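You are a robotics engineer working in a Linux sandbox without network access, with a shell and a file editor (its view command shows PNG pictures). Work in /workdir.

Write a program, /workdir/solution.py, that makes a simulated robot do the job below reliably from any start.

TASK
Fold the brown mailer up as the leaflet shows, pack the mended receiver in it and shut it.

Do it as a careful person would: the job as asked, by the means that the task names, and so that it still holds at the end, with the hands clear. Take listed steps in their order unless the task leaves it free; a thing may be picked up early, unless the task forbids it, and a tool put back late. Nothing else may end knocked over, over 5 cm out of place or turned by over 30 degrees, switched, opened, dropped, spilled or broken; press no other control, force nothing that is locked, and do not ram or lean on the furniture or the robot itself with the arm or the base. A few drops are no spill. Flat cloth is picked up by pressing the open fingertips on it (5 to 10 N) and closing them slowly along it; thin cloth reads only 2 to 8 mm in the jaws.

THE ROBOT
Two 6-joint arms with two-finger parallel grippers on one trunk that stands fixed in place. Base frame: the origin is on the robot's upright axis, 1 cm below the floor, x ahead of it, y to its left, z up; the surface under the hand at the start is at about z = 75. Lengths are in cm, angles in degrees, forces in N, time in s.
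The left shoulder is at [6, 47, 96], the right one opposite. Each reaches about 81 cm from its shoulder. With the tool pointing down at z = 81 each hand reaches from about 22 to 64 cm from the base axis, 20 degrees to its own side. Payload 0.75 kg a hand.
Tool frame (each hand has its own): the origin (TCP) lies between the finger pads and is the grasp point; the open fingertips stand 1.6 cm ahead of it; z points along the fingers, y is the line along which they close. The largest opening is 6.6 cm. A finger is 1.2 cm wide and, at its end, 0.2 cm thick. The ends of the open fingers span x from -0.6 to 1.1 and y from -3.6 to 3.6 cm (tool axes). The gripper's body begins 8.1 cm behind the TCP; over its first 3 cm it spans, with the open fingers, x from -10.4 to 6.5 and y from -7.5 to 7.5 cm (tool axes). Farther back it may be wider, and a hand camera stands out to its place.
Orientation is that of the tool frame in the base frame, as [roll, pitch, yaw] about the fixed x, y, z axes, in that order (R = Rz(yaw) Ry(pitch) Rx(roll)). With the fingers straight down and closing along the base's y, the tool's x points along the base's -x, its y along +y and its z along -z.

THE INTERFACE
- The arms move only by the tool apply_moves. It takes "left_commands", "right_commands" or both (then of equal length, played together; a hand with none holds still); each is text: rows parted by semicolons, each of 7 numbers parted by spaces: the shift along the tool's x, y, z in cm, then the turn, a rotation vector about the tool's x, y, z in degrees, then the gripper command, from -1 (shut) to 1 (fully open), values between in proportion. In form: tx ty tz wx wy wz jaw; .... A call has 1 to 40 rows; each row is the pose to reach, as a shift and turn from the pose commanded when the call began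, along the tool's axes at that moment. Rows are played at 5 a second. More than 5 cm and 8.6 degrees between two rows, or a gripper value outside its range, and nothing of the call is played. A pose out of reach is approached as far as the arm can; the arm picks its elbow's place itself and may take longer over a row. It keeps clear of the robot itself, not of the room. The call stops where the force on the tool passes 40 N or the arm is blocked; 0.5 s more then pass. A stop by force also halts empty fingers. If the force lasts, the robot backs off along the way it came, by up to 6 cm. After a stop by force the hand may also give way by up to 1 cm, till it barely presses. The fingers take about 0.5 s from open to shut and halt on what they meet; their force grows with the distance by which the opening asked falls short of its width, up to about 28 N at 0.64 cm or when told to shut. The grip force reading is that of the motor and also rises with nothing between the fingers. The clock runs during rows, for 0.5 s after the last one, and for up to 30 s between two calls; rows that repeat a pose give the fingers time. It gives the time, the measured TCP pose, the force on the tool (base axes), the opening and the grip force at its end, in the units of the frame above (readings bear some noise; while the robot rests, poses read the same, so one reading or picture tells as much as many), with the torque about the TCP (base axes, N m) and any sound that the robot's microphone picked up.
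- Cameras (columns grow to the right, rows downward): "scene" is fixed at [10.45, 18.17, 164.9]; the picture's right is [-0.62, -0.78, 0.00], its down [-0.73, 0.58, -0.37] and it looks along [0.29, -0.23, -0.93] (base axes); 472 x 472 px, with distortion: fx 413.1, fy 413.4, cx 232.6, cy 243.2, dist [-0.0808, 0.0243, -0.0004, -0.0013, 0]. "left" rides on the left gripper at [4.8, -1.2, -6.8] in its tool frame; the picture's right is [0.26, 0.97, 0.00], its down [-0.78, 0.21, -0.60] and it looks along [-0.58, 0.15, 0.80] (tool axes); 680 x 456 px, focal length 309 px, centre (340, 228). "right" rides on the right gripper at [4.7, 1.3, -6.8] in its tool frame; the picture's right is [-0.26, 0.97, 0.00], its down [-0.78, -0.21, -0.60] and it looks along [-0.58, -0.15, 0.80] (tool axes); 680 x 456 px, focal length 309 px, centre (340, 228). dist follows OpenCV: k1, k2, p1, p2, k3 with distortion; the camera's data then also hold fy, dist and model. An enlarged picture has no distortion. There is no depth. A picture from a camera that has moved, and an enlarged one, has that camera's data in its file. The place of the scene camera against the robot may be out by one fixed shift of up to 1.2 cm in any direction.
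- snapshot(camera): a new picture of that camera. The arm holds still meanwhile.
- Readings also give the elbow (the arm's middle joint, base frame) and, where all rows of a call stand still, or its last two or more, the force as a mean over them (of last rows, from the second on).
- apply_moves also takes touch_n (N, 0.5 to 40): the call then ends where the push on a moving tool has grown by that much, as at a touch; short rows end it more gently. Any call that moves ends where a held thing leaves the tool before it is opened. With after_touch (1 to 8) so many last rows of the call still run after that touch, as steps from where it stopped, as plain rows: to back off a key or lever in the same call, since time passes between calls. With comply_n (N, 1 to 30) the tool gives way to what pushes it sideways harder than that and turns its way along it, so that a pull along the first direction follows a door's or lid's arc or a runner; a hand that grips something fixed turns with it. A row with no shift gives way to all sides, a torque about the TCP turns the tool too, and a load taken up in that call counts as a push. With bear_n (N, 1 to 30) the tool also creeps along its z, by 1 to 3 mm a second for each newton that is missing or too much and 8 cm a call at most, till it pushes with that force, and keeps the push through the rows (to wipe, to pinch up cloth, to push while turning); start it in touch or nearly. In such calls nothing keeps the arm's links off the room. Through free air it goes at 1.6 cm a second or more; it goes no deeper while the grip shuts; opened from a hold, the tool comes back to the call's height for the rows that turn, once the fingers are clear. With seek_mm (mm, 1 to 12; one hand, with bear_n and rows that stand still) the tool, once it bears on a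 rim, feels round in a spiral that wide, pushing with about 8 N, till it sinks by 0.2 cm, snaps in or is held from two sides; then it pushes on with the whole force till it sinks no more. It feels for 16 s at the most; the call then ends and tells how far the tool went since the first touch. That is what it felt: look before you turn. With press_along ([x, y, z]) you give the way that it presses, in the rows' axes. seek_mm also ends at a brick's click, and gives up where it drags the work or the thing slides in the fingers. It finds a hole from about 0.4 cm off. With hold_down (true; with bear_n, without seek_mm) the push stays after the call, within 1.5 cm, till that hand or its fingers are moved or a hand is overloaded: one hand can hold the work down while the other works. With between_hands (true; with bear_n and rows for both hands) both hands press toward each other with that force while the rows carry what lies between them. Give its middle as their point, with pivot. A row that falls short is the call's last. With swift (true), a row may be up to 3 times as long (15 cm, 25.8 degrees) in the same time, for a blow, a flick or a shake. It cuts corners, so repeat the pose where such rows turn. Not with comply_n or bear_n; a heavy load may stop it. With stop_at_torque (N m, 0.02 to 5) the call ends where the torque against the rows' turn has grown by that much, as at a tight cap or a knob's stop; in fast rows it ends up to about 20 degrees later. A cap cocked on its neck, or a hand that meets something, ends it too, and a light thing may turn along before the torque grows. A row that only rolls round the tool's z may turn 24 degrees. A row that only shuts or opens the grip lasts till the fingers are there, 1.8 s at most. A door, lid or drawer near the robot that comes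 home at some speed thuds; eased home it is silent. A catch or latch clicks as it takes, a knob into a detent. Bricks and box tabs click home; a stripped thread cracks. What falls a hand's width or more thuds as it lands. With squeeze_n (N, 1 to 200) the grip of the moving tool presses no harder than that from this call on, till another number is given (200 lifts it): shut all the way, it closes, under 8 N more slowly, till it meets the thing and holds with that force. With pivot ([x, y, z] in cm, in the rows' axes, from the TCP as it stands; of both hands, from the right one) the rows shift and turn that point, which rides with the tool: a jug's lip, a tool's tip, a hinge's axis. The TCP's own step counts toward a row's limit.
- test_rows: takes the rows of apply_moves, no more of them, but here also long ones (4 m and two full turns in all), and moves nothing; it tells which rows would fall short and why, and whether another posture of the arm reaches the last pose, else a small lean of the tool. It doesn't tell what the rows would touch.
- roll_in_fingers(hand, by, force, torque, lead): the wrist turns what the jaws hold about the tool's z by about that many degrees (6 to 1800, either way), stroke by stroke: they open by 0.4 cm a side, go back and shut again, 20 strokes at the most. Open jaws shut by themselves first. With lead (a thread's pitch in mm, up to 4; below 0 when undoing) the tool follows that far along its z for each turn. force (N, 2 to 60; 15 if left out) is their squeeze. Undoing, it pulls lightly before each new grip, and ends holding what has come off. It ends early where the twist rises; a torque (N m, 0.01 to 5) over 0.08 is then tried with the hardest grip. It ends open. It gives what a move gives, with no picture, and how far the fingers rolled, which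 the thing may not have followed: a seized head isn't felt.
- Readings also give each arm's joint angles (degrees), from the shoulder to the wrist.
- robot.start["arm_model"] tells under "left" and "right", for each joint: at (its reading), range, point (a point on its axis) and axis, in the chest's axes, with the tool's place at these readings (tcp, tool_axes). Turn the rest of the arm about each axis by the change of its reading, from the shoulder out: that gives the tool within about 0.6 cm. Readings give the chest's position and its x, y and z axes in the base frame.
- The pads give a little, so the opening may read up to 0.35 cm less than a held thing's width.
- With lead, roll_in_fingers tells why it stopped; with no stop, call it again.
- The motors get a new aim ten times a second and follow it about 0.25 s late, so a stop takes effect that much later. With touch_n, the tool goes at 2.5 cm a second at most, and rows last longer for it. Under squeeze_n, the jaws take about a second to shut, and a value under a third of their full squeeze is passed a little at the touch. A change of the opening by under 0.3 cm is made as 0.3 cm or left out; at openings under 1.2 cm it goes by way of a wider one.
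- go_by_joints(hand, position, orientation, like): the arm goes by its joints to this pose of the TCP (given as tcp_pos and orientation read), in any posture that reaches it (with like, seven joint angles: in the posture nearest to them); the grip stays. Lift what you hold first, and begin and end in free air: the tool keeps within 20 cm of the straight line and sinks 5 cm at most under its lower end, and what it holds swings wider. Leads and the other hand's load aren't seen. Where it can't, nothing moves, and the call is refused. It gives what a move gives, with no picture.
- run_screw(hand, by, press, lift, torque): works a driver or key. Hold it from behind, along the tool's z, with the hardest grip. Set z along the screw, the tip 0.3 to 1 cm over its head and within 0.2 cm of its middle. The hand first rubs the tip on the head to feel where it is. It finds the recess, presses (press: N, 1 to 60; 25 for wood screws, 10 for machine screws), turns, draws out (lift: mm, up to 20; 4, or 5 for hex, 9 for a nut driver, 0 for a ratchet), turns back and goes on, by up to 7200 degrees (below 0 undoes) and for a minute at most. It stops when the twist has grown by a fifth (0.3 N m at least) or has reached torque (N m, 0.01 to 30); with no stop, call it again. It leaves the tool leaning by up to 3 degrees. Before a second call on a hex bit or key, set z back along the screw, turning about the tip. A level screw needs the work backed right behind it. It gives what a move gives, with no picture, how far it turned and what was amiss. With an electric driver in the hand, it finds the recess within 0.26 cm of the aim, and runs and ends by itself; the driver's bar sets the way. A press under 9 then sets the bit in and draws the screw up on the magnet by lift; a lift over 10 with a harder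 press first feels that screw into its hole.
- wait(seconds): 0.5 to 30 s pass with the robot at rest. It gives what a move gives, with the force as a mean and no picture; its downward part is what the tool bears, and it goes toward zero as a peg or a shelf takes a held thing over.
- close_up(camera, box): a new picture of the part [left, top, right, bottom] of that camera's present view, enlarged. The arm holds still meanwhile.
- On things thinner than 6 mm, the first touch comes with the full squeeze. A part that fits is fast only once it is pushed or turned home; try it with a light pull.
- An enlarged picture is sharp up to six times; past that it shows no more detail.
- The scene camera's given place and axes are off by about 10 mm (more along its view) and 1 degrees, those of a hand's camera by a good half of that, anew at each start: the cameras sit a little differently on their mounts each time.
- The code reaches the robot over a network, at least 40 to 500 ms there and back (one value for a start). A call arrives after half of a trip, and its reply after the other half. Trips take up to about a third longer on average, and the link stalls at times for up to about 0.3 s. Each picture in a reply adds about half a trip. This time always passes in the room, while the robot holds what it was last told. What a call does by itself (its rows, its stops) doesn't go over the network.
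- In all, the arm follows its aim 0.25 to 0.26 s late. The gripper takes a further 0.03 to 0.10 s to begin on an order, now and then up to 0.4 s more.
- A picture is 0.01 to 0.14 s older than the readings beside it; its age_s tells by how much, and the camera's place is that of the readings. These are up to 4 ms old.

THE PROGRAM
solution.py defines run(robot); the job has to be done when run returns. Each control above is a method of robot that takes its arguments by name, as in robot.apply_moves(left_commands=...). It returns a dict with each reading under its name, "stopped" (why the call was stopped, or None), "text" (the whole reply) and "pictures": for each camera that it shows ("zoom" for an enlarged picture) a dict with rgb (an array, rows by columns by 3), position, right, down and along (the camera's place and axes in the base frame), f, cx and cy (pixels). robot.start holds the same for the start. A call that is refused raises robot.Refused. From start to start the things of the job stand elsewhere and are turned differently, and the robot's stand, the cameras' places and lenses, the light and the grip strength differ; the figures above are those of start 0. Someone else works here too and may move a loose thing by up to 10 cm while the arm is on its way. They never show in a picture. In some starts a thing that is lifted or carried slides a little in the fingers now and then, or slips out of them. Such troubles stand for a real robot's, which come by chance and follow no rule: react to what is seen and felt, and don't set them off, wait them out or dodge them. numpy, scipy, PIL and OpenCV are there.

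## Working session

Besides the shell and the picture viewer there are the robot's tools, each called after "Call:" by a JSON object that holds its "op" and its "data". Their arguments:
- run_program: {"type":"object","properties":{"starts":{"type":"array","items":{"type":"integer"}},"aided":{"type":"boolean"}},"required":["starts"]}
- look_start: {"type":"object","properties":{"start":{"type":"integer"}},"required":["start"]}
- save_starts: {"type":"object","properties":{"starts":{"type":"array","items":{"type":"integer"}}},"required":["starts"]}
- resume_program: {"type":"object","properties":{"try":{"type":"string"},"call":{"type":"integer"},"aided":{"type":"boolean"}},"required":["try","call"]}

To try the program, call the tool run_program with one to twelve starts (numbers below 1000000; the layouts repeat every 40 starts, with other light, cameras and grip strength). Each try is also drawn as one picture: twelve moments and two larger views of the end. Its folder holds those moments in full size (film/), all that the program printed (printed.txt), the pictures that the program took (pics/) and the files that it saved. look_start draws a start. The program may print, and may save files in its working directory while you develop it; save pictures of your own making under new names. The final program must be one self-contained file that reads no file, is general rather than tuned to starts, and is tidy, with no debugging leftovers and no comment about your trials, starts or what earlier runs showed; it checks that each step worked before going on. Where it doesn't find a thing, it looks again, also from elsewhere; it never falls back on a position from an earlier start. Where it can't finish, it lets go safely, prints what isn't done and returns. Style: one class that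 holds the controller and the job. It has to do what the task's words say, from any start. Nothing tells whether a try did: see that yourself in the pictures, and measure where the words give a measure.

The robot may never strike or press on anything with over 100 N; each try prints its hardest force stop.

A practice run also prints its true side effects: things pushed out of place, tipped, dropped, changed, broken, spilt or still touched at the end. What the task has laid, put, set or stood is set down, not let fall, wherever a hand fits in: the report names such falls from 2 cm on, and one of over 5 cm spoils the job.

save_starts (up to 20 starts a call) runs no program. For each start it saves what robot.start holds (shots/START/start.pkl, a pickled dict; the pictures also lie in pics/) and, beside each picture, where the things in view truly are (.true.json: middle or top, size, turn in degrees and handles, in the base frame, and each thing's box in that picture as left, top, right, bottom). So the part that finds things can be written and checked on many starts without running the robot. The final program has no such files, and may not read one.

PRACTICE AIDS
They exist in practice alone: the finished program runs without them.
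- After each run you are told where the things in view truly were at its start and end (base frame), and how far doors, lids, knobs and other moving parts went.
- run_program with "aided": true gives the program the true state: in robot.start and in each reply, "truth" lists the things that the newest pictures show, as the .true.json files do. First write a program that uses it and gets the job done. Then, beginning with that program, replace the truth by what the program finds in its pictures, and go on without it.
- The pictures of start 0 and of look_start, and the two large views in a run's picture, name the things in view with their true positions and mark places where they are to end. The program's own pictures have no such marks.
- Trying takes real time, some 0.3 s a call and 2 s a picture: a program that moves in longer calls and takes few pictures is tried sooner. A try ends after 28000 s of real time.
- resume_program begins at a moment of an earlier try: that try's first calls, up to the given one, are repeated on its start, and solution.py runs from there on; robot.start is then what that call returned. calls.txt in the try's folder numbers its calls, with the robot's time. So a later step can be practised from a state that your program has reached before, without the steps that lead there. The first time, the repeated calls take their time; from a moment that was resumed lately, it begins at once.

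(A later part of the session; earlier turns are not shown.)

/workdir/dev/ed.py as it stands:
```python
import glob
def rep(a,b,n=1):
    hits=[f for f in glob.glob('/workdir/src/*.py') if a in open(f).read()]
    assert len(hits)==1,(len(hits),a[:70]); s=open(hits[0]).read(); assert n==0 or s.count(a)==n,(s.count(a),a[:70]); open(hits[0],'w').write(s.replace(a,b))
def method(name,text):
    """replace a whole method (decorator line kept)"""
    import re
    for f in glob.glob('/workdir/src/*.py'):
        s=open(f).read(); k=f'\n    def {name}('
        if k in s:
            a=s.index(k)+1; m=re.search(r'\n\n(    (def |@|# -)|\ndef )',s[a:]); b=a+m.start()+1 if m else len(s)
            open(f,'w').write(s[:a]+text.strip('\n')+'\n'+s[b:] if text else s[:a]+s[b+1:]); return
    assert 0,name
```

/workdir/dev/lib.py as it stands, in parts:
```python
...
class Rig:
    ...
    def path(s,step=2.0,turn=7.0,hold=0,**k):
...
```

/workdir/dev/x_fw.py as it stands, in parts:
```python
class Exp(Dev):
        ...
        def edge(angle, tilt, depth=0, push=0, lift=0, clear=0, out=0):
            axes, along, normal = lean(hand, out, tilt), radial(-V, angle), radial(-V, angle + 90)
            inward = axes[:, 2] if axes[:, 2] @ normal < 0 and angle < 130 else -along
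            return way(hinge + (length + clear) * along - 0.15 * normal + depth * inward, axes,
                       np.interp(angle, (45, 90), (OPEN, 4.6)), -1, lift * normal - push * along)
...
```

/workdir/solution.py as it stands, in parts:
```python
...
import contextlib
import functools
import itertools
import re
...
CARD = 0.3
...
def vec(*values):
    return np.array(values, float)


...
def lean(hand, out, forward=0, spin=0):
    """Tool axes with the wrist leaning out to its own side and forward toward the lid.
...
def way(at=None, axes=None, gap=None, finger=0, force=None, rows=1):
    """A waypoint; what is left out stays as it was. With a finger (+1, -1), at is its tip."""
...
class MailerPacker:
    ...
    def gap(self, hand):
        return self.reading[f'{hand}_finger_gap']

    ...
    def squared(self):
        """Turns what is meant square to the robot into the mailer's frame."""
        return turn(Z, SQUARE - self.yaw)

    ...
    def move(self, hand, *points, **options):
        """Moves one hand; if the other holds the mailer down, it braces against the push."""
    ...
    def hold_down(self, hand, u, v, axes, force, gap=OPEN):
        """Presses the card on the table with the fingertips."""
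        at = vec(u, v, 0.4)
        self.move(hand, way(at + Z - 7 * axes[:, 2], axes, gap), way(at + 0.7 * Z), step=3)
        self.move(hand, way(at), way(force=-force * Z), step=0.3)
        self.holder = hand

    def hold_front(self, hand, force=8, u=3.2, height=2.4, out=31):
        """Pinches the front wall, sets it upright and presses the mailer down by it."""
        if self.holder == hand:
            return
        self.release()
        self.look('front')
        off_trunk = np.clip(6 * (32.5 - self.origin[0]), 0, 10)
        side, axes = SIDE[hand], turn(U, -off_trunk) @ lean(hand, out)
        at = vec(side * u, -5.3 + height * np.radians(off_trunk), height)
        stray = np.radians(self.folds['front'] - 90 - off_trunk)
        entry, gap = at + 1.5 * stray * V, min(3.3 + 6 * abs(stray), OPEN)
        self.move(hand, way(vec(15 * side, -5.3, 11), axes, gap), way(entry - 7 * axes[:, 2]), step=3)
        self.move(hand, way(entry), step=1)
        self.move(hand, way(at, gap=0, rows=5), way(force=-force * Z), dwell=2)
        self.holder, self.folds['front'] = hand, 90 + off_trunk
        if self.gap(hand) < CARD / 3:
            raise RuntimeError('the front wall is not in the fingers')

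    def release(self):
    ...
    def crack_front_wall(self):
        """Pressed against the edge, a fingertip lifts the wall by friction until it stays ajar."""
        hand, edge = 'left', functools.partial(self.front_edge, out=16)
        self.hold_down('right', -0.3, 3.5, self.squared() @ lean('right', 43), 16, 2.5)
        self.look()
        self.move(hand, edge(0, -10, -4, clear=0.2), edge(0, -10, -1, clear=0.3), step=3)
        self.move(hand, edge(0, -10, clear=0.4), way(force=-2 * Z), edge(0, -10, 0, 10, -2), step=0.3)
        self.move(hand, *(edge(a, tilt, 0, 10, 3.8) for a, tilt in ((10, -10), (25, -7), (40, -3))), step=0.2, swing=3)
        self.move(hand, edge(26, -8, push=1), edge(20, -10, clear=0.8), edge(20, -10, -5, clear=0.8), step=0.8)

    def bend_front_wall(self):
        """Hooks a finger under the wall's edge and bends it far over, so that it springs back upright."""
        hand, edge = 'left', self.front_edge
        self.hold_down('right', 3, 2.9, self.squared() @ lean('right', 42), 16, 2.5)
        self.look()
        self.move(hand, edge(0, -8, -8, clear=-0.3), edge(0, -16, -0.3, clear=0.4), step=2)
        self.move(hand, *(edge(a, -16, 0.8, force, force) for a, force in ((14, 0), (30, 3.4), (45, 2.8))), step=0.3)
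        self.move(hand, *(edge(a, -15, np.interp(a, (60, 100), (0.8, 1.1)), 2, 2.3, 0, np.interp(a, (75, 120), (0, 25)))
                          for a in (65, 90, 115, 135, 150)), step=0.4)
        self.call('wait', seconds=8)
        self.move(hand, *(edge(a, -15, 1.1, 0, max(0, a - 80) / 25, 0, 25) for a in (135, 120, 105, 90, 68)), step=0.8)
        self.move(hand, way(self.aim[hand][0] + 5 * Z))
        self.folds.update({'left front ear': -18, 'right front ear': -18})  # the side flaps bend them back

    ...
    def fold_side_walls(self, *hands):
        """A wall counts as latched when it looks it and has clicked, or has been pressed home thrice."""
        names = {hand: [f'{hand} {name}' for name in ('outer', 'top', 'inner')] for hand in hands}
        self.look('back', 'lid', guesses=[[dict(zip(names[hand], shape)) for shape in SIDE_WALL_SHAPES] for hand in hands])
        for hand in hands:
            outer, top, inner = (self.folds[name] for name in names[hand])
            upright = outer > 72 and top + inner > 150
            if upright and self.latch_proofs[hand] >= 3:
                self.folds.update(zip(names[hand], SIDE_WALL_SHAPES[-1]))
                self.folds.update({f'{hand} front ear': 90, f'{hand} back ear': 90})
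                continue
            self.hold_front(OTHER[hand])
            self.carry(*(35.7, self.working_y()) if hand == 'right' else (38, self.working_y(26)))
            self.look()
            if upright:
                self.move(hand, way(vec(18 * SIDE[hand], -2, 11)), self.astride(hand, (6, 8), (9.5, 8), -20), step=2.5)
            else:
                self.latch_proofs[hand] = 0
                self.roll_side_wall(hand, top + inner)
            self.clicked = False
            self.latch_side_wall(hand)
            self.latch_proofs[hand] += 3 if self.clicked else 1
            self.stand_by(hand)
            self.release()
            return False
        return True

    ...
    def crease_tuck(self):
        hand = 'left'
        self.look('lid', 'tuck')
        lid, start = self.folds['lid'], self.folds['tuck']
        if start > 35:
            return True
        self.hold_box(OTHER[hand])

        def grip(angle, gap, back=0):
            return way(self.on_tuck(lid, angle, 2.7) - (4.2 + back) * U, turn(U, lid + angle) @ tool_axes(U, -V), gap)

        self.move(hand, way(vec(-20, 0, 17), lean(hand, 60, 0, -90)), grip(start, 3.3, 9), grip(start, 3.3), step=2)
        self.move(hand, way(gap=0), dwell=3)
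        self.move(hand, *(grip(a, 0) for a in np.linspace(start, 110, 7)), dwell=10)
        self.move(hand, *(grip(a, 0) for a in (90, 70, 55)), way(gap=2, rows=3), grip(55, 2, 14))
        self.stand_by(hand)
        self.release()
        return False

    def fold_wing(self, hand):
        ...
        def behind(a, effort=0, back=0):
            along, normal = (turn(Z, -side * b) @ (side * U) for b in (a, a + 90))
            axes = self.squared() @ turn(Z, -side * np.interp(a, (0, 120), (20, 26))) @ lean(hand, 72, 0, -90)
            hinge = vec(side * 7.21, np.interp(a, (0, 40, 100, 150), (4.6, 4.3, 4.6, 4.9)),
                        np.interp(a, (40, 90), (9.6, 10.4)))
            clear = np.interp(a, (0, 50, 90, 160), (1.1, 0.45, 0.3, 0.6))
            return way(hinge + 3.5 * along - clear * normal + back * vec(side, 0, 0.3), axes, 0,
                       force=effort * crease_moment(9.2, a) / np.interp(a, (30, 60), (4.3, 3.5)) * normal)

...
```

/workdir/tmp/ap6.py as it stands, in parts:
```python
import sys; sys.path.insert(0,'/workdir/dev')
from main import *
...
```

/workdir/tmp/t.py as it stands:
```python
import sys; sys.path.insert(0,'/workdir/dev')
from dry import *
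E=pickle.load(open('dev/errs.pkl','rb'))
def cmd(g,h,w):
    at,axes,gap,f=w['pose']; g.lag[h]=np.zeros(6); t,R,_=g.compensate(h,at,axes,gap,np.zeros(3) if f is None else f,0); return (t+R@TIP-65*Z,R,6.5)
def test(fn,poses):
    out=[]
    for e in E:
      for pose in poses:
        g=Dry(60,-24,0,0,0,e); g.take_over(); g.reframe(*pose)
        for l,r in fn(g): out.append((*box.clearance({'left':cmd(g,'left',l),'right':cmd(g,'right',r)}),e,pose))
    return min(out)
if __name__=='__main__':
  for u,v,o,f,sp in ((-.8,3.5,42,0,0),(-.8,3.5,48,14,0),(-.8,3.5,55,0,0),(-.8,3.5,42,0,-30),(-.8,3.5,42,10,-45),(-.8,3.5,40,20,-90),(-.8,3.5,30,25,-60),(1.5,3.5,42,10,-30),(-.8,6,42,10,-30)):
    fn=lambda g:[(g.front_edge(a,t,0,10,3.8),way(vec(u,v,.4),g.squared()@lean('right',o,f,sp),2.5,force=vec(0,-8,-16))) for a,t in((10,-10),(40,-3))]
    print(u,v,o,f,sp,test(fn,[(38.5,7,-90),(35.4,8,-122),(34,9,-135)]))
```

```bash
cd /workdir && sed -i 's/E\[0\]/list(E)[0]/' tmp/t3.py && python3 tmp/t3.py; cat dev/wrap.py
```

```text
-0.8 3.5 42 0 0 2.5 ['-2.2/-1.7 left rail/dummy'] [] [ 48.  58.  63.  51.  35. -75.]
0 3.5 42 0 -135 0 ['-1.0/0.8 left dummy/body'] ['RO/rail@8.2:1.43'] [47. 57. 67. 53. 34. 65.]
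0 3.5 42 0 -135 2 ['-1.0/0.8 left dummy/body'] ['RO/rail@8.2:1.43'] [47. 57. 67. 53. 34. 65.]
0 3.5 43 0 -160 0 ['-0.4/1.4 left dummy/body'] ['RI/dummy@11.2:0.7', 'table/dummy@0:1.39'] [47. 56. 68. 56. 33. 84.]
0 3.5 43 0 -180 2.5 ['-0.6/1.0 right cam/f+'] ['RI/dummy@11.0:0.91', 'table/dummy@0:1.56'] [47. 56. 68. 56. 33. 99.]
-0.8 3.5 42 0 -180 2.5 ['-1.1/0.4 left dummy/body'] ['RI/dummy@10.9:1.07'] [ 48.  57.  65.  51.  34. 104.]
0 3.5 42 0 -180 2.5 ['-0.8/0.9 right cam/f+'] ['RI/dummy@10.8:1.12'] [ 48.  56.  67.  53.  33. 101.]
0 3.5 40 0 -180 2.5 ['-1.1/0.6 left dummy/body'] ['RI/dummy@10.5:1.52'] [ 48.  56.  66.  48.  34. 106.]
0.7 3.5 43 0 0 2.5 ['-2.2/-1.4 left dummy/dummy'] ['RO/cam@6.9:1.53'] [ 47.  56.  69.  56.  34. -82.]
1.5 3.5 43 0 0 2.5 ['-2.2/-1.3 left dummy/dummy'] ['RO/cam@6.9:1.59'] [ 46.  55.  71.  58.  33. -84.]
from main import *
import pickle,time,traceback
np.set_printoptions(precision=2,suppress=True,linewidth=200)
TRUE={'front':'front wall','back':'back wall','lid':'lid','tuck':'tuck flap'}; ABBR={'front':'FW','back':'BW','lid':'LID','tuck':'tk'}
for _h in HANDS:
    for _a,_b,_c in (('front ear','front ear','fe'),('back ear','back ear','be'),('wing','lid wing','w'),('outer','outer wall','O'),('top','wall top','T'),('inner','inner wall','I')):
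        TRUE[f'{_h} {_a}']=f'{_h} {_b}'; ABBR[f'{_h} {_a}']=_h[0]+_c
class Dev(MailerPacker):
    def __init__(s,robot):
        s.T={}; s.seen=set(); s.n=0; s.rec=[]; s.last={}; s.npic=0; super().__init__(robot); s.note(robot.start); s.t0=time.time(); open('log.txt','w')
    def log(s,*a):
        with open('log.txt','a') as f: print(*a,file=f)
    def note(s,r):
        for t in r.get('truth') or []: s.T[t['name']]=t; s.seen.add(t['name'])
    def call(s,control,**k):
        if control in('apply_moves','wait'): s.seen=set()
        r=super().call(control,**k); s.n+=1; s.note(r)
        if control=='apply_moves':
            extra=[l[:110] for l in r['text'].split('\n') if not l.startswith(('clock','left_','right_','chest','left joints','right joints','stops so far','stopped in'))]
            if extra or r['stopped'] and ('left the tool' not in r['stopped'] or s.carrying): s.log('  !!',s.n,(r['stopped'] or '')[:90],extra)
        return r
    def snapshot(s,camera):
        new=camera not in s.fresh_views; v=super().snapshot(camera)
        if new: s.npic+=1; v['pic']=s.npic; v['n']=s.n
        return v
    def tf(s,fresh=True): return {k:s.T['brown mailer '+v]['now'] for k,v in TRUE.items() if 'brown mailer '+v in (s.seen if fresh else s.T)}
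    def move_both(s,ways,**k):
        super().move_both(ways,**k); t=s.tf(); ch={k:v for k,v in t.items() if abs(v-s.last.get(k,0))>2.5}; s.last.update(ch)
        fr=[f for f in traceback.extract_stack() if f.name not in('move','move_both','<dictcomp>')][-1]
        s.log('    .',s.n,fr.name,*[f"{h[0]}{(s.fingertips(h)[0]-s.aim[h][0]).round(1)}g{s.gap(h):.1f}" for h in ways if h!=k.get('resting')],*[f'{ABBR[k]}={v:.0f}' for k,v in ch.items()])
    def perr(s):
        m=s.T.get('brown mailer')
        return f"at{np.r_[s.origin,s.yaw].round(1)}"+(f" err{np.r_[s.origin-m['centre']+[0,0,.15],s.yaw-m['yaw']].round(1)}{'' if 'brown mailer' in s.seen else '(old)'}"+(f" tilt{m['tilt']}" if m['tilt'] else '') if m else '')
    def state(s): return {k:v for k,v in s.__dict__.items() if k not in('robot','troubles','rec','panel_map','edges','rim','fresh_views','t0')}|{'reading':{k:v for k,v in s.reading.items() if k!='pictures'}}
    def record(s,kind,views,**k):
        s.rec.append(pickle.dumps(dict(kind=kind,state=s.state(),views=[{a:b for a,b in v.items() if a not in('rgb','bright','warm','clear','gain','slopes')} for v in views],**k)))
    def fit_mailer(s,views,guesses,*a):
        s.record('look',views,guesses=guesses); s.asked=sorted({n for g in guesses for n in g[0] if n in PANELS}); return super().fit_mailer(views,guesses,*a)
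    def look(s,*a,**k):
        t=time.process_time(); r=super().look(*a,**k); T=s.tf()
        s.log('  look',s.n,s.perr(),*[f"{ABBR[n]}={s.folds[n]:.0f}/{T[n]:.0f}" if n in T else f"{ABBR[n]}={s.folds[n]:.0f}/?" for n in s.asked],f'{time.process_time()-t:.0f}s'); return r
    def find_blank(s,views):
        s.record('find',views); r=super().find_blank(views); s.log('  find',r,s.perr()); return r
    def fit_arms(s,views):
        s.record('arms',views); t=time.process_time(); r=super().fit_arms(views); s.log('  arms',r,s.perr(),f'{time.process_time()-t:.0f}s'); return r
    def survey_table(s,views):
        s.record('table',views); super().survey_table(views); s.log('  table',s.leaflet,s.table_side)
    def spot_receiver(s,view,*a):
        s.record('receiver',[view]); r=super().spot_receiver(view,*a); m=s.T.get('mended receiver')
        s.log('  recv',s.n,r and np.round(r,1),m and (f"err{np.r_[np.subtract(r[:2],m['centre'][:2]),(r[2]-m['yaw']+90)%180-90].round(1)}" if r else f"true{m['centre']}"),'' if 'mended receiver' in s.seen else '(old)'); return r
    def let_go(s):
        s.log('  TROUBLE',s.n,traceback.format_exc().strip().split('\n')[-1][:150],[f.name for f in traceback.extract_tb(__import__('sys').exc_info()[2])][1:-3]); super().let_go()
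    def achieve(s,name,step,*a):
        s.log(f"== {s.index} {name} n{s.n} clock{s.reading['clock']:.0f} real{time.time()-s.t0:.0f}"); pickle.dump(s.state(),open(f'step{s.index}.pkl','wb'))
        r=super().achieve(name,step,*a); s.index+=1; return r
    def steps(s): return super().steps()[s.index:s.until]
    def take_over(s):
        if s.__dict__.pop('skip',0): return
        super().take_over()
def devrun(robot,until=None,resume=None,cls=None,index=None):
    cls=cls or Dev
    if resume:
        d=pickle.load(open(f'/workdir/runs/{resume}.pkl','rb'))
        if 'left_tcp_pos' not in robot.start: robot.start={**d['reading'],**robot.start}
    g=cls(robot); g.index=0
    if resume: g.__dict__.update(d); g.skip=1; g.npic=0
    g.until=until; g.index=index or g.index; g.adrift=dict.fromkeys(HANDS,False)|g.adrift
    try: g.work()
    except Exception: g.log('CRASH',traceback.format_exc()[-900:]); print('CRASH')
    g.log(f"END n{g.n} clock{g.reading['clock']:.0f} real{time.time()-g.t0:.0f}",*[f'{ABBR[k]}={v:.0f}' for k,v in g.tf(False).items() if abs(v)>2]); pickle.dump(g.state(),open('end.pkl','wb')); pickle.dump(g.rec,open('rec.pkl','wb'))
```

```bash
cd /workdir && cat > tmp/e.py <<'F'
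import sys; sys.path.insert(0,'/workdir/dev')
from ed import *
rep("""        hand, edge = 'left', functools.partial(self.front_edge, out=16)
        self.hold_down('right', -0.3, 3.5, self.squared() @ lean('right', 43), 16, 2.5)
""","""        hand, edge = 'left', self.front_edge
        self.hold_down('right', -0.3, 3.5, self.squared() @ lean('right', 42, 0, -138), 16, 0)
""")
rep("""edge(0, -10, clear=0.4), way(force=-2 * Z), edge(0, -10, 0, 10, -2), step=0.3)
        self.move(hand, *(edge(a, tilt, 0, 10, 3.8) for a, tilt in ((10, -10), (25, -7), (40, -3))), step=0.2, swing=3)""",
"""edge(0, -10, 0.1, clear=0.4), way(force=-2 * Z), edge(0, -10, 0.1, 10, -2), step=0.3)
        self.move(hand, *(edge(a, tilt, 0, 10, 3.8) for a, tilt in ((10, -10), (25, -7), (40, -3))), step=0.2, swing=3)""")
rep("import functools\n","")
rep("""                self.folds.update({f'{hand} front ear': 90, f'{hand} back ear': 90})
""","""                self.folds.update(dict.fromkeys(('front', 'back', f'{hand} front ear', f'{hand} back ear'), 90))
""")
rep("""        self.move(hand, way(gap=0), dwell=3)
        self.move(hand, *(grip(a, 0)""","""        self.move(hand, way(gap=0), dwell=3)
        self.check_pinch(hand, 'the tuck flap')
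        self.move(hand, *(grip(a, 0)""")
rep("""        if self.gap(hand) < CARD / 3:
            raise RuntimeError('the front wall is not in the fingers')
""","""        self.check_pinch(hand, 'the front wall')

    def check_pinch(self, hand, panel):
        if self.gap(hand) < CARD / 3:
            raise RuntimeError(f'{panel} is not in the fingers')
""")
rep("""            return way(hinge + 3.5 * along - clear * normal + back * vec(side, 0, 0.3), axes, 0,""",
"""            radius = np.interp(a, (40, 90, 150), (3.5, 3.9, 3.7))
            return way(hinge + radius * along - clear * normal + back * vec(side, 0, 0.3), axes, 0,""")
F
python3 tmp/e.py; grep -n "functools" src/*; ls runs/100_start20/*.py 2>/dev/null; grep -n -A12 "def crack_front_wall" runs/100_start20/solution.py 2>/dev/null; ./dryall
```

```text
runs/100_start20/solution.py
1137:    def crack_front_wall(self):
1138-        """Pressed against the edge, a fingertip lifts the wall by friction until it stays ajar."""
1139-        hand, edge = 'left', self.front_edge
1140-        self.hold_down('right', -0.8, 3.5, self.squared() @ lean('right', 42), 16, 2.5)
1141-        self.look()
1142-        self.move(hand, edge(0, -10, -4, clear=0.2), edge(0, -10, -1, clear=0.3), step=3)
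1143-        self.move(hand, edge(0, -10, 0.1, clear=0.4), way(force=-2 * Z), edge(0, -10, 0.1, 10, -2), step=0.3)
1144-        self.move(hand, *(edge(a, tilt, 0, 10, 3.8) for a, tilt in ((10, -10), (25, -7), (40, -3))), step=0.2, swing=3)
1145-        self.move(hand, edge(26, -8, push=1), edge(20, -10, clear=0.8), edge(20, -10, -5, clear=0.8), step=0.8)
1146-
1147-    def bend_front_wall(self):
1148-        """Hooks a finger under the wall's edge and bends it far over, so that it springs back upright."""
1149-        hand, edge = 'left', self.front_edge
back wall carry l body 0.7
back wall crack_back_wall r body 1.2
back wall hold_down r body 1.2
back wall hold_front r body 1.5
back wall release l body 1.2
front wall bend_front_wall l body 0.9
front wall crack_front_wall f+/rail 0.3; body/dummy -0.7; cam/f- -0.6
left back ear hold_front r body 1.0
left front ear sweep_ear l body 1.2
left side wall latch_side_wall dummy/rail 0.2
mailer out lay_out_blank r body 0.1
receiver pack_receiver r body 1.1
receiver aside pick_receiver r wheels -0.6
right front ear sweep_ear r body 1.0
right side wall latch_side_wall dummy/rail -0.1
right wing fold_wing r wheels -0.1
```

```bash
cd /workdir && ./build dev "until=4"
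```

```text
(no output)
```

Call:
{"op": "run_program", "data": {"starts": [2,5,20,33,36], "aided": true}}

```text
start 2: the program ran to its end; ended at 302 s after 147 calls; force stops 0; side effects: none; picture: runs/107_start2/film.png
truly, at the start (base frame, cm): brown mailer middle [37.4, 8.4, 74.5], turned -57.0 degrees; mended receiver middle [48.1, -15.7, 75.5], turned 80.0 degrees; brown mailer inside top [37.7, 8.6, 74.6], turned -57.0 degrees; brown mailer right front ear middle [36.5, -4.3, 74.5], turned to -0.0 degrees (shut 90.0, open 0.0); brown mailer right wall top middle [45.0, -3.3, 74.5], turned to -0.0 degrees (shut 90.0, open 0.0); brown mailer right outer wall middle [43.3, -0.8, 74.5], turned to -0.0 degrees (shut 90.0, open 0.0); brown mailer right inner wall middle [46.5, -5.7, 74.5], turned to -0.0 degrees (shut 90.0, open 0.0); brown mailer front wall middle [30.8, 4.2, 74.5], turned to 0.0 degrees (shut 90.0, open 0.0); brown mailer left back ear middle [38.2, 21.2, 74.5], turned to 0.0 degrees (shut 90.0, open 0.0); brown mailer left wall top middle [29.8, 20.2, 74.5], turned to -0.0 degrees (shut 90.0, open 0.0); brown mailer left outer wall middle [31.4, 17.7, 74.5], turned to -0.0 degrees (shut 90.0, open 0.0); brown mailer left inner wall middle [28.2, 22.6, 74.5], turned to -0.0 degrees (shut 90.0, open 0.0); brown mailer left lid wing middle [45.4, 24.5, 74.5], turned to 0.0 degrees (shut 90.0, open 0.0); brown mailer back wall middle [43.9, 12.7, 74.5], turned to -0.0 degrees (shut 90.0, open 0.0); brown mailer left front ear middle [25.4, 12.8, 74.5], turned to -0.0 degrees (shut 90.0, open 0.0); brown mailer right back ear middle [49.3, 4.0, 74.5], turned to 0.0 degrees (shut 90.0, open 0.0)
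truly, at the end (base frame, cm): brown mailer middle [36.5, 7.3, 74.5], turned -110.0 degrees; mended receiver middle [56.3, -28.7, 75.5], turned 84.0 degrees; brown mailer inside top [36.8, 7.1, 74.6], turned -110.0 degrees; brown mailer left front ear middle [34.3, 18.8, 77.0], turned to -18.9 degrees (shut 90.0, open 0.0); brown mailer right inner wall middle [30.7, -8.6, 74.5], turned to -0.0 degrees (shut 90.0, open 0.0); brown mailer right wall top middle [31.7, -5.9, 74.5], turned to 0.3 degrees (shut 90.0, open 0.0); brown mailer left inner wall middle [42.2, 23.1, 74.5], turned to -0.0 degrees (shut 90.0, open 0.0); brown mailer right back ear middle [40.2, -5.0, 74.5], turned to 0.0 degrees (shut 90.0, open 0.0); brown mailer left wall top middle [41.2, 20.4, 74.5], turned to 0.5 degrees (shut 90.0, open 0.0); brown mailer right outer wall middle [32.7, -3.1, 74.5], turned to 0.0 degrees (shut 90.0, open 0.0); brown mailer left outer wall middle [40.2, 17.6, 74.5], turned to 0.0 degrees (shut 90.0, open 0.0); brown mailer right front ear middle [27.4, -0.2, 77.0], turned to -18.9 degrees (shut 90.0, open 0.0); brown mailer right lid wing middle [47.9, -6.6, 74.5], turned to 0.0 degrees (shut 90.0, open 0.0); brown mailer front wall middle [31.5, 9.0, 77.1], turned to 88.2 degrees (shut 90.0, open 0.0); brown mailer left back ear middle [47.1, 14.3, 74.5], turned to 0.0 degrees (shut 90.0, open 0.0); brown mailer back wall middle [43.8, 4.6, 74.5], turned to -0.0 degrees (shut 90.0, open 0.0)
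truly, parts that move: brown mailer right front ear turns from 90 (shut) to 0 (open) degrees: -0 at the start, -38.7 to -0 on the way, -18.9 at the end; brown mailer right wall top turns from 90 (shut) to 0 (open) degrees: -0 at the start, -0 to 0.3 on the way, 0.3 at the end; brown mailer right outer wall turns from 90 (shut) to 0 (open) degrees: -0 at the start, -0 to -0 on the way, 0 at the end; brown mailer right inner wall turns from 90 (shut) to 0 (open) degrees: -0 at the start, -0 to -0 on the way, -0 at the end; brown mailer front wall turns from 90 (shut) to 0 (open) degrees: 0 at the start, 0 to 149.3 on the way, 88.2 at the end; brown mailer left back ear turns from 90 (shut) to 0 (open) degrees: 0 at the start, 0 to 0 on the way, 0 at the end; brown mailer left wall top turns from 90 (shut) to 0 (open) degrees: -0 at the start, -0 to 0.5 on the way, 0.5 at the end; brown mailer left outer wall turns from 90 (shut) to 0 (open) degrees: -0 at the start, -0.1 to -0 on the way, 0 at the end
The receiver is packed and the mailer is shut.

start 5: the program ran to its end; ended at 284 s after 138 calls; force stops 0; side effects: none; picture: runs/107_start5/film.png
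truly, at the start (base frame, cm): brown mailer middle [28.0, 12.3, 73.2], turned -106.0 degrees; mended receiver middle [29.2, -19.1, 74.2], turned -109.0 degrees; brown mailer inside top [28.4, 12.2, 73.3], turned -106.0 degrees; brown mailer left back ear middle [38.2, 20.1, 73.2], turned to 0.0 degrees (shut 90.0, open 0.0); brown mailer left lid wing middle [45.4, 16.9, 73.2], turned to 0.0 degrees (shut 90.0, open 0.0); brown mailer left inner wall middle [32.6, 28.6, 73.2], turned to -0.0 degrees (shut 90.0, open 0.0); brown mailer left wall top middle [31.8, 25.8, 73.2], turned to -0.0 degrees (shut 90.0, open 0.0); leaflet middle [67.2, 21.8, 86.3], turned -86.0 degrees; brown mailer left outer wall middle [31.0, 22.9, 73.2], turned to -0.0 degrees (shut 90.0, open 0.0); racing wheel middle [32.7, -29.3, 76.6], turned 6.0 degrees; brown mailer right back ear middle [32.6, 0.4, 73.2], turned to 0.0 degrees (shut 90.0, open 0.0); brown mailer right inner wall middle [23.4, -3.9, 73.2], turned to -0.0 degrees (shut 90.0, open 0.0); brown mailer right lid wing middle [40.4, -0.7, 73.2], turned to 0.0 degrees (shut 90.0, open 0.0); racing wheel middle [41.0, -28.4, 76.6], turned 6.0 degrees; brown mailer right wall top middle [24.2, -1.1, 73.2], turned to -0.0 degrees (shut 90.0, open 0.0); brown mailer right outer wall middle [25.0, 1.7, 73.2], turned to -0.0 degrees (shut 90.0, open 0.0)
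truly, at the end (base frame, cm): brown mailer middle [35.5, 8.8, 73.2], turned -128.0 degrees; mended receiver middle [55.7, -12.6, 74.2], turned -90.0 degrees; brown mailer inside top [35.8, 8.6, 73.3], turned -128.0 degrees; brown mailer left front ear middle [37.2, 20.4, 75.7], turned to -14.5 degrees (shut 90.0, open 0.0); brown mailer right back ear middle [35.2, -3.9, 73.2], turned to 0.0 degrees (shut 90.0, open 0.0); brown mailer right lid wing middle [42.0, -7.9, 73.2], turned to 0.0 degrees (shut 90.0, open 0.0); brown mailer right wall top middle [26.8, -2.2, 73.2], turned to 0.2 degrees (shut 90.0, open 0.0); brown mailer right inner wall middle [25.0, -4.4, 73.2], turned to 0.0 degrees (shut 90.0, open 0.0); brown mailer right outer wall middle [28.7, 0.2, 73.2], turned to 0.0 degrees (shut 90.0, open 0.0); brown mailer front wall middle [31.3, 12.1, 75.8], turned to 87.2 degrees (shut 90.0, open 0.0); brown mailer left wall top middle [44.1, 19.8, 73.2], turned to 0.4 degrees (shut 90.0, open 0.0); brown mailer left inner wall middle [45.9, 22.1, 73.2], turned to -0.0 degrees (shut 90.0, open 0.0); brown mailer left outer wall middle [42.3, 17.5, 73.2], turned to 0.0 degrees (shut 90.0, open 0.0); brown mailer right front ear middle [24.6, 4.5, 75.7], turned to -14.5 degrees (shut 90.0, open 0.0); brown mailer back wall middle [41.6, 4.0, 73.2], turned to 0.0 degrees (shut 90.0, open 0.0); brown mailer lid middle [47.6, -0.7, 73.2], turned to -0.0 degrees (shut 90.0, open 0.0)
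truly, parts that move: brown mailer left back ear turns from 90 (shut) to 0 (open) degrees: 0 at the start, 0 to 0 on the way, 0 at the end; brown mailer left lid wing turns from 90 (shut) to 0 (open) degrees: 0 at the start, 0 to 0 on the way, 0 at the end; brown mailer left inner wall turns from 90 (shut) to 0 (open) degrees: -0 at the start, -0 to -0 on the way, -0 at the end; brown mailer left wall top turns from 90 (shut) to 0 (open) degrees: -0 at the start, -0 to 0.4 on the way, 0.4 at the end; brown mailer left outer wall turns from 90 (shut) to 0 (open) degrees: -0 at the start, -0 to -0 on the way, 0 at the end; brown mailer right back ear turns from 90 (shut) to 0 (open) degrees: 0 at the start, 0 to 0 on the way, 0 at the end; brown mailer right inner wall turns from 90 (shut) to 0 (open) degrees: -0 at the start, -0 to -0 on the way, 0 at the end; brown mailer right lid wing turns from 90 (shut) to 0 (open) degrees: 0 at the start, 0 to 0 on the way, 0 at the end
putting the receiver aside: the receiver lay where it could not be gripped
The receiver is packed and the mailer is shut.

start 20: the program ran to its end; ended at 239 s after 113 calls; force stops 0; side effects: none; picture: runs/107_start20/film.png
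truly, at the start (base frame, cm): brown mailer middle [40.0, 8.9, 73.7], turned -82.0 degrees; mended receiver middle [56.8, -17.7, 74.7], turned 123.0 degrees; brown mailer inside top [40.4, 8.9, 73.8], turned -82.0 degrees; brown mailer right front ear middle [33.8, -2.3, 73.7], turned to -0.0 degrees (shut 90.0, open 0.0); brown mailer right inner wall middle [42.2, -7.9, 73.7], turned to -0.0 degrees (shut 90.0, open 0.0); brown mailer right wall top middle [41.8, -5.0, 73.7], turned to -0.0 degrees (shut 90.0, open 0.0); brown mailer left outer wall middle [38.5, 19.8, 73.7], turned to -0.0 degrees (shut 90.0, open 0.0); brown mailer left wall top middle [38.1, 22.7, 73.7], turned to -0.0 degrees (shut 90.0, open 0.0); brown mailer right outer wall middle [41.5, -2.0, 73.7], turned to -0.0 degrees (shut 90.0, open 0.0); brown mailer left inner wall middle [37.7, 25.6, 73.7], turned to -0.0 degrees (shut 90.0, open 0.0); brown mailer left front ear middle [31.0, 18.0, 73.7], turned to -0.0 degrees (shut 90.0, open 0.0); brown mailer left back ear middle [46.2, 20.0, 73.7], turned to 0.0 degrees (shut 90.0, open 0.0); brown mailer front wall middle [32.3, 7.8, 73.7], turned to 0.0 degrees (shut 90.0, open 0.0); brown mailer back wall middle [47.7, 9.9, 73.7], turned to -0.0 degrees (shut 90.0, open 0.0); brown mailer right back ear middle [48.9, -0.2, 73.7], turned to 0.0 degrees (shut 90.0, open 0.0); racing wheel middle [34.3, -34.6, 77.1], turned -5.0 degrees
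truly, at the end (base frame, cm): brown mailer middle [38.6, 7.4, 73.7], turned -90.0 degrees; mended receiver middle [56.5, -21.7, 74.7], turned 84.0 degrees; brown mailer inside top [39.0, 7.4, 73.8], turned -90.0 degrees; brown mailer left inner wall middle [38.7, 24.3, 73.7], turned to -0.0 degrees (shut 90.0, open 0.0); brown mailer left front ear middle [32.8, 17.5, 76.2], turned to -17.1 degrees (shut 90.0, open 0.0); brown mailer right inner wall middle [38.6, -9.5, 73.7], turned to -0.0 degrees (shut 90.0, open 0.0); brown mailer right front ear middle [32.7, -2.7, 76.2], turned to -17.1 degrees (shut 90.0, open 0.0); brown mailer left wall top middle [38.7, 21.4, 73.7], turned to 0.3 degrees (shut 90.0, open 0.0); brown mailer right wall top middle [38.6, -6.6, 73.7], turned to 0.2 degrees (shut 90.0, open 0.0); brown mailer left outer wall middle [38.7, 18.4, 73.7], turned to 0.0 degrees (shut 90.0, open 0.0); brown mailer right outer wall middle [38.6, -3.6, 73.7], turned to 0.0 degrees (shut 90.0, open 0.0); brown mailer left back ear middle [46.3, 17.6, 73.7], turned to 0.0 degrees (shut 90.0, open 0.0); brown mailer right back ear middle [46.3, -2.8, 73.7], turned to 0.0 degrees (shut 90.0, open 0.0); brown mailer front wall middle [33.4, 7.4, 76.3], turned to 87.8 degrees (shut 90.0, open 0.0); brown mailer left lid wing middle [54.2, 16.5, 73.7], turned to 0.0 degrees (shut 90.0, open 0.0); brown mailer right lid wing middle [54.1, -1.7, 73.7], turned to 0.0 degrees (shut 90.0, open 0.0)
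truly, parts that move: brown mailer right front ear turns from 90 (shut) to 0 (open) degrees: -0 at the start, -35.5 to -0 on the way, -17.1 at the end; brown mailer right inner wall turns from 90 (shut) to 0 (open) degrees: -0 at the start, -0 to -0 on the way, -0 at the end; brown mailer right wall top turns from 90 (shut) to 0 (open) degrees: -0 at the start, -0 to 0.2 on the way, 0.2 at the end; brown mailer left outer wall turns from 90 (shut) to 0 (open) degrees: -0 at the start, -0 to -0 on the way, 0 at the end; brown mailer left wall top turns from 90 (shut) to 0 (open) degrees: -0 at the start, -0 to 0.3 on the way, 0.3 at the end; brown mailer right outer wall turns from 90 (shut) to 0 (open) degrees: -0 at the start, -0 to -0 on the way, 0 at the end; brown mailer left inner wall turns from 90 (shut) to 0 (open) degrees: -0 at the start, -0 to -0 on the way, -0 at the end; brown mailer left front ear turns from 90 (shut) to 0 (open) degrees: -0 at the start, -35.5 to -0 on the way, -17.1 at the end
The receiver is packed and the mailer is shut.

start 33: the program ran to its end; ended at 413 s after 189 calls; force stops 2, the hardest at 47 N; side effects: none; picture: runs/107_start33/film.png
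truly, at the start (base frame, cm): brown mailer middle [30.0, 5.4, 73.9], turned -77.0 degrees; mended receiver middle [51.8, -7.6, 75.0], turned -150.0 degrees; brown mailer inside top [30.4, 5.5, 74.1], turned -77.0 degrees; brown mailer right inner wall middle [33.8, -11.1, 73.9], turned to 0.0 degrees (shut 90.0, open 0.0); brown mailer right wall top middle [33.2, -8.2, 73.9], turned to -0.0 degrees (shut 90.0, open 0.0); brown mailer right outer wall middle [32.5, -5.3, 73.9], turned to -0.0 degrees (shut 90.0, open 0.0); brown mailer right front ear middle [24.9, -6.3, 73.9], turned to -0.0 degrees (shut 90.0, open 0.0); brown mailer left outer wall middle [27.5, 16.1, 73.9], turned to -0.0 degrees (shut 90.0, open 0.0); brown mailer right back ear middle [39.8, -2.8, 73.9], turned to 0.0 degrees (shut 90.0, open 0.0); brown mailer left back ear middle [35.1, 17.1, 73.9], turned to 0.0 degrees (shut 90.0, open 0.0); brown mailer left wall top middle [26.8, 19.0, 73.9], turned to -0.0 degrees (shut 90.0, open 0.0); brown mailer left inner wall middle [26.1, 21.8, 73.9], turned to -0.0 degrees (shut 90.0, open 0.0); brown mailer back wall middle [37.6, 7.2, 73.9], turned to -0.0 degrees (shut 90.0, open 0.0); brown mailer left front ear middle [20.2, 13.6, 73.9], turned to -0.0 degrees (shut 90.0, open 0.0); brown mailer left lid wing middle [43.0, 17.8, 73.9], turned to 0.0 degrees (shut 90.0, open 0.0); brown mailer front wall middle [22.4, 3.6, 73.9], turned to 0.0 degrees (shut 90.0, open 0.0)
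truly, at the end (base frame, cm): brown mailer middle [35.9, 6.0, 73.9], turned -90.0 degrees; mended receiver middle [55.4, -22.4, 75.0], turned 87.0 degrees; brown mailer inside top [36.3, 6.0, 74.1], turned -90.0 degrees; brown mailer right inner wall middle [35.8, -10.9, 73.9], turned to -0.0 degrees (shut 90.0, open 0.0); brown mailer left inner wall middle [35.9, 22.9, 74.0], turned to 0.0 degrees (shut 90.0, open 0.0); brown mailer right wall top middle [35.8, -8.0, 73.9], turned to 0.3 degrees (shut 90.0, open 0.0); brown mailer left wall top middle [35.9, 20.0, 73.9], turned to 0.5 degrees (shut 90.0, open 0.0); brown mailer right outer wall middle [35.8, -5.0, 73.9], turned to 0.1 degrees (shut 90.0, open 0.0); brown mailer left outer wall middle [35.9, 17.0, 73.9], turned to 0.2 degrees (shut 90.0, open 0.0); brown mailer right front ear middle [28.1, -4.2, 73.9], turned to 0.0 degrees (shut 90.0, open 0.0); brown mailer right back ear middle [43.5, -4.3, 73.9], turned to 0.1 degrees (shut 90.0, open 0.0); brown mailer left front ear middle [28.2, 16.3, 73.9], turned to 0.0 degrees (shut 90.0, open 0.0); brown mailer left back ear middle [43.6, 16.2, 73.9], turned to 0.1 degrees (shut 90.0, open 0.0); brown mailer right lid wing middle [51.3, -3.2, 73.9], turned to 0.0 degrees (shut 90.0, open 0.0); brown mailer left lid wing middle [51.4, 15.0, 73.9], turned to 0.1 degrees (shut 90.0, open 0.0); brown mailer front wall middle [28.1, 6.0, 73.9], turned to -0.0 degrees (shut 90.0, open 0.0)
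truly, parts that move: brown mailer right inner wall turns from 90 (shut) to 0 (open) degrees: 0 at the start, 0 to 0 on the way, -0 at the end; brown mailer right wall top turns from 90 (shut) to 0 (open) degrees: -0 at the start, -0 to 0.3 on the way, 0.3 at the end; brown mailer right outer wall turns from 90 (shut) to 0 (open) degrees: -0 at the start, -0 to 0.2 on the way, 0.1 at the end; brown mailer right front ear turns from 90 (shut) to 0 (open) degrees: -0 at the start, -0 to -0 on the way, 0 at the end; brown mailer left outer wall turns from 90 (shut) to 0 (open) degrees: -0 at the start, -0.1 to 0.2 on the way, 0.2 at the end; brown mailer right back ear turns from 90 (shut) to 0 (open) degrees: 0 at the start, 0 to 0.1 on the way, 0.1 at the end; brown mailer left back ear turns from 90 (shut) to 0 (open) degrees: 0 at the start, 0 to 0.1 on the way, 0.1 at the end; brown mailer left wall top turns from 90 (shut) to 0 (open) degrees: -0 at the start, -0 to 0.5 on the way, 0.5 at the end
folding the front wall: a pose was out of reach
folding the front wall: a pose was out of reach
folding the front wall: a pose was out of reach
folding the front wall: a pose was out of reach
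folding the front wall: a pose was out of reach
folding the front wall: a pose was out of reach
Not done: folding the front wall

start 36: the program ran to its end; ended at 272 s after 129 calls; force stops 0; side effects: none; picture: runs/107_start36/film.png
truly, at the start (base frame, cm): brown mailer middle [33.0, -4.8, 73.6], turned -61.0 degrees; mended receiver middle [31.1, -33.4, 74.6], turned 8.0 degrees; brown mailer inside top [33.4, -4.6, 73.7], turned -61.0 degrees; racing wheel middle [37.0, -45.1, 77.0], turned -3.0 degrees; racing wheel middle [28.6, -44.7, 77.0], turned -3.0 degrees; racing wheel middle [36.7, -51.9, 77.0], turned 177.0 degrees; racing wheel middle [28.3, -51.5, 77.0], turned 177.0 degrees; wheel board middle [32.6, -48.3, 74.0], turned -93.0 degrees; brown mailer right inner wall middle [41.2, -19.6, 73.6], turned to -0.0 degrees (shut 90.0, open 0.0); car battery middle [49.6, -45.0, 74.5], turned -93.0 degrees; brown mailer right front ear middle [31.2, -17.4, 73.6], turned to -0.0 degrees (shut 90.0, open 0.0); brown mailer right wall top middle [39.8, -17.0, 73.6], turned to -0.0 degrees (shut 90.0, open 0.0); brown mailer left outer wall middle [27.7, 4.9, 73.6], turned to -0.0 degrees (shut 90.0, open 0.0); brown mailer right outer wall middle [38.3, -14.4, 73.6], turned to -0.0 degrees (shut 90.0, open 0.0); brown mailer left front ear middle [21.4, 0.5, 73.6], turned to -0.0 degrees (shut 90.0, open 0.0); brown mailer left wall top middle [26.3, 7.5, 73.6], turned to -0.0 degrees (shut 90.0, open 0.0)
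truly, at the end (base frame, cm): brown mailer middle [35.2, 7.0, 73.6], turned -121.0 degrees; mended receiver middle [55.8, -31.5, 74.6], turned 84.0 degrees; brown mailer inside top [35.5, 6.7, 73.7], turned -121.0 degrees; brown mailer left front ear middle [35.3, 18.7, 76.1], turned to -18.8 degrees (shut 90.0, open 0.0); brown mailer right back ear middle [36.5, -5.8, 73.6], turned to 0.0 degrees (shut 90.0, open 0.0); brown mailer right inner wall middle [26.5, -7.5, 73.6], turned to -0.0 degrees (shut 90.0, open 0.0); brown mailer right wall top middle [28.0, -5.0, 73.6], turned to 0.4 degrees (shut 90.0, open 0.0); brown mailer right lid wing middle [43.8, -8.8, 73.6], turned to 0.0 degrees (shut 90.0, open 0.0); brown mailer right outer wall middle [29.5, -2.5, 73.6], turned to 0.0 degrees (shut 90.0, open 0.0); brown mailer left inner wall middle [43.8, 21.4, 73.6], turned to -0.0 degrees (shut 90.0, open 0.0); brown mailer left wall top middle [42.4, 18.9, 73.6], turned to 0.3 degrees (shut 90.0, open 0.0); brown mailer left outer wall middle [40.8, 16.4, 73.6], turned to 0.0 degrees (shut 90.0, open 0.0); brown mailer right front ear middle [24.9, 1.3, 76.1], turned to -18.8 degrees (shut 90.0, open 0.0); brown mailer front wall middle [30.7, 9.6, 76.2], turned to 88.2 degrees (shut 90.0, open 0.0); brown mailer back wall middle [41.9, 2.9, 73.6], turned to -0.0 degrees (shut 90.0, open 0.0); brown mailer lid middle [48.4, -1.0, 73.6], turned to 0.0 degrees (shut 90.0, open 0.0)
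truly, parts that move: brown mailer right inner wall turns from 90 (shut) to 0 (open) degrees: -0 at the start, -0 to -0 on the way, -0 at the end; brown mailer right front ear turns from 90 (shut) to 0 (open) degrees: -0 at the start, -38.4 to -0 on the way, -18.8 at the end; brown mailer right wall top turns from 90 (shut) to 0 (open) degrees: -0 at the start, -0 to 0.4 on the way, 0.4 at the end; brown mailer left outer wall turns from 90 (shut) to 0 (open) degrees: -0 at the start, -0 to -0 on the way, 0 at the end; brown mailer right outer wall turns from 90 (shut) to 0 (open) degrees: -0 at the start, -0 to -0 on the way, 0 at the end; brown mailer left front ear turns from 90 (shut) to 0 (open) degrees: -0 at the start, -38.4 to -0 on the way, -18.8 at the end; brown mailer left wall top turns from 90 (shut) to 0 (open) degrees: -0 at the start, -0 to 0.3 on the way, 0.3 at the end; brown mailer front wall turns from 90 (shut) to 0 (open) degrees: 0 at the start, 0 to 149.2 on the way, 88.2 at the end
The receiver is packed and the mailer is shut.
```

```bash
cd /workdir && V=2 ./lg 107/33 3 3 | head -50; for s in 2 5 20 36; do V=1 ./lg 107/$s 3 3 | grep -v bend; done
```

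```text
#### runs/107_start33
== 3 folding the front wall n92 clock164 real106
 look 92 at[38.5 7.3 73.7 -89.8] err[.7 -.2 -.1 -.8] FW=-4/0 1s
  93 hold_down r[.1 .1 0]g0.0
  94 hold_down r[.1 .1 .2]g0.0
 look 95 at[38.5 7.4 73.7 -89.8] err[.7 -.1 -.1 -.8] 0s
  96 crack_front_wall l[0 0 0]g6.6
 !! 97 ['right hand out of reach, approached as far as the arm can: row 9 (row 9: the arm would meet the other arm; sho']
 TROUBLE 97 RuntimeError: a pose was out of reach ['fold_front_wall', 'crack_front_wall']
 !! 98 ['left hand out of reach, approached as far as the arm can: row 1 (row 1: the arm would meet the other arm; shor', 'right hand out of reach, approached as far as the arm can: row 1 (row 1: the 
  101 let_go l[0 -.1 .1]g6.6
  102 withdraw l[0 0 .1]g6.6
  103 travel l[.1 0 -0]g6.6
  104 let_go r[0 -.1 -.1]g0.0
  105 withdraw r[0 -.2 -0]g0.0
  106 travel r[.2 0 0]g6.6
 look 108 at[38.4 7.3 73.7 -89.8] err[.8 -.1 -.1 -.8] FW=1/0 1s
  109 hold_down r[0 .1 0]g0.0
  110 hold_down r[-.1 .1 .2]g0.0
 look 111 at[38.4 7.3 73.7 -89.4] err[.8 -.1 -.1 .6] 0s
  112 crack_front_wall l[.1 0 0]g6.6
 !! 113 ['right hand out of reach, approached as far as the arm can: row 9 (row 9: the arm would meet the other arm; sho']
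 TROUBLE 113 RuntimeError: a pose was out of reach ['fold_front_wall', 'crack_front_wall']
 !! 114 ['right hand out of reach, approached as far as the arm can: row 1 (row 1: the arm would meet the other arm; sho']
  117 let_go l[0 0 .1]g6.6
  118 withdraw l[.1 0 .1]g6.6
  119 travel l[0 0 -.1]g6.6
  120 let_go r[0 -.1 -0]g0.0
  121 withdraw r[0 -.1 -0]g0.0
  122 travel r[.1 0 0]g6.6
 look 124 at[38.2 7.1 73.7 -89.8] err[.8 -.1 -.1 -.8] FW=-4/0 1s
  125 hold_down r[0 .1 .1]g0.0
  126 hold_down r[0 .1 .2]g0.0
 look 127 at[38.1 7.1 73.7 -89.8] err[.7 -.1 -.1 -.8] 0s
  128 crack_front_wall l[.1 .1 0]g6.6
 !! 129 ['right hand out of reach, approached as far as the arm can: row 9 (row 9: the arm would meet the other arm; sho']
 TROUBLE 129 RuntimeError: a pose was out of reach ['fold_front_wall', 'crack_front_wall']
 !! 130 ['right hand out of reach, approached as far as the arm can: row 1 (row 1: the arm would meet the other arm; sho']
  133 let_go l[.4 .2 1]g6.6
  134 withdraw l[.3 .2 .5]g6.6
  135 travel l[.2 .2 .6]g6.6
  136 let_go r[-.3 .3 1]g0.0
  137 withdraw r[-.2 .2 .8]g0.0
  138 travel r[-.1 .3 .7]g6.6
 look 141 at[38 7.2 73.7 -89.4] err[.8 .2 -.1 -.4] FW=2/0 1s
  142 hold_down r[0 .2 .1]g0.0
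  143 hold_down r[0 .1 .2]g0.0
 look 144 at[38 6.9 73.7 -89] err[.9 -.1 -.1 -0] 0s
  145 crack_front_wall l[.4 .3 .7]g6.6
 !! 146 ['right hand out of reach, approached as far as the arm can: row 9 (row 9: the arm would meet the other arm; sho']
#### runs/107_start2
== 3 folding the front wall n117 clock208 real152
 look 117 at[36.8 6.9 74 -109.7] err[.2 -.4 -.3 .3] FW=-2/0 1s
 look 120 at[36.8 6.9 74 -109.7] err[.2 -.5 -.3 .3] 0s
  123 crack_front_wall l[-.1 -.3 -.3]g6.6 FW=35
  124 crack_front_wall l[.1 0 0]g6.6 FW=14
 look 131 at[36.6 6.9 74 -109.7] err[.2 -.4 -.3 .3] FW=12/14 1s
 look 134 at[36.7 6.9 74 -109.5] err[.2 -.5 -.3 .5] 0s
 look 147 at[36.6 6.9 74 -109.9] err[.1 -.4 -.3 .1] FW=89/88 1s
END n147 clock301 real226 FW=88 lfe=-19 rfe=-19
#### runs/107_start5
== 3 folding the front wall n105 clock187 real121
 look 108 at[35.8 9.3 73 -127.2] err[.2 .1 0 -.2] FW=-1/0 1s
 look 111 at[35.8 9 73 -126.8] err[.1 -.3 0 .2] 0s
  114 crack_front_wall l[0 .2 -0]g6.6 FW=40
  115 crack_front_wall l[0 -.1 -0]g6.6 FW=16
 look 122 at[35.5 8.7 73 -127.8] err[.1 -.2 0 .2] FW=16/16 1s
 look 125 at[35.5 8.6 73 -128] err[0 -.3 0 -0] 0s
 look 138 at[35.6 8.8 73 -128.4] err[.1 0 0 -.4] FW=88/87 1s
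END n138 clock284 real199 FW=87 lfe=-14 rfe=-14
#### runs/107_start20
== 3 folding the front wall n83 clock140 real89
 look 83 at[38.8 7.5 73.3 -89.6] err[-.2 0 -.3 .4] FW=-5/0 1s
 look 86 at[38.8 7.4 73.3 -89.6] err[-.2 -.1 -.3 .4] 0s
  89 crack_front_wall l[.2 -.2 -.1]g6.6 FW=39
  90 crack_front_wall l[0 .2 .1]g6.6 FW=16
 look 97 at[38.5 7.3 73.3 -89.6] err[-.1 -.1 -.3 .4] FW=18/16 1s
 look 100 at[38.6 7.3 73.3 -89.6] err[0 -.1 -.3 .4] 0s
 look 113 at[38.5 7.3 73.3 -90.2] err[-.1 -.1 -.3 -.2] FW=88/88 1s
END n113 clock238 real166 FW=88 lfe=-17 rfe=-17
#### runs/107_start36
== 3 folding the front wall n96 clock172 real121
 look 99 at[35.8 7.3 73.2 -121] err[.1 .2 -.3 0] FW=-2/0 1s
 look 102 at[35.7 7 73.2 -120.6] err[0 -.2 -.3 .4] 0s
  105 crack_front_wall l[.1 -.3 -.4]g6.6 FW=35
  106 crack_front_wall l[0 -.4 -.2]g6.6 FW=13
 look 113 at[35.2 7 73.2 -120.8] err[.1 .1 -.3 .2] FW=13/13 1s
 look 116 at[35.3 7 73.2 -120.8] err[.1 0 -.3 .2] 0s
 look 129 at[35.2 7.1 73.2 -120.8] err[0 .1 -.3 .2] FW=88/88 1s
END n129 clock272 real200 FW=88 lfe=-19 rfe=-19
```

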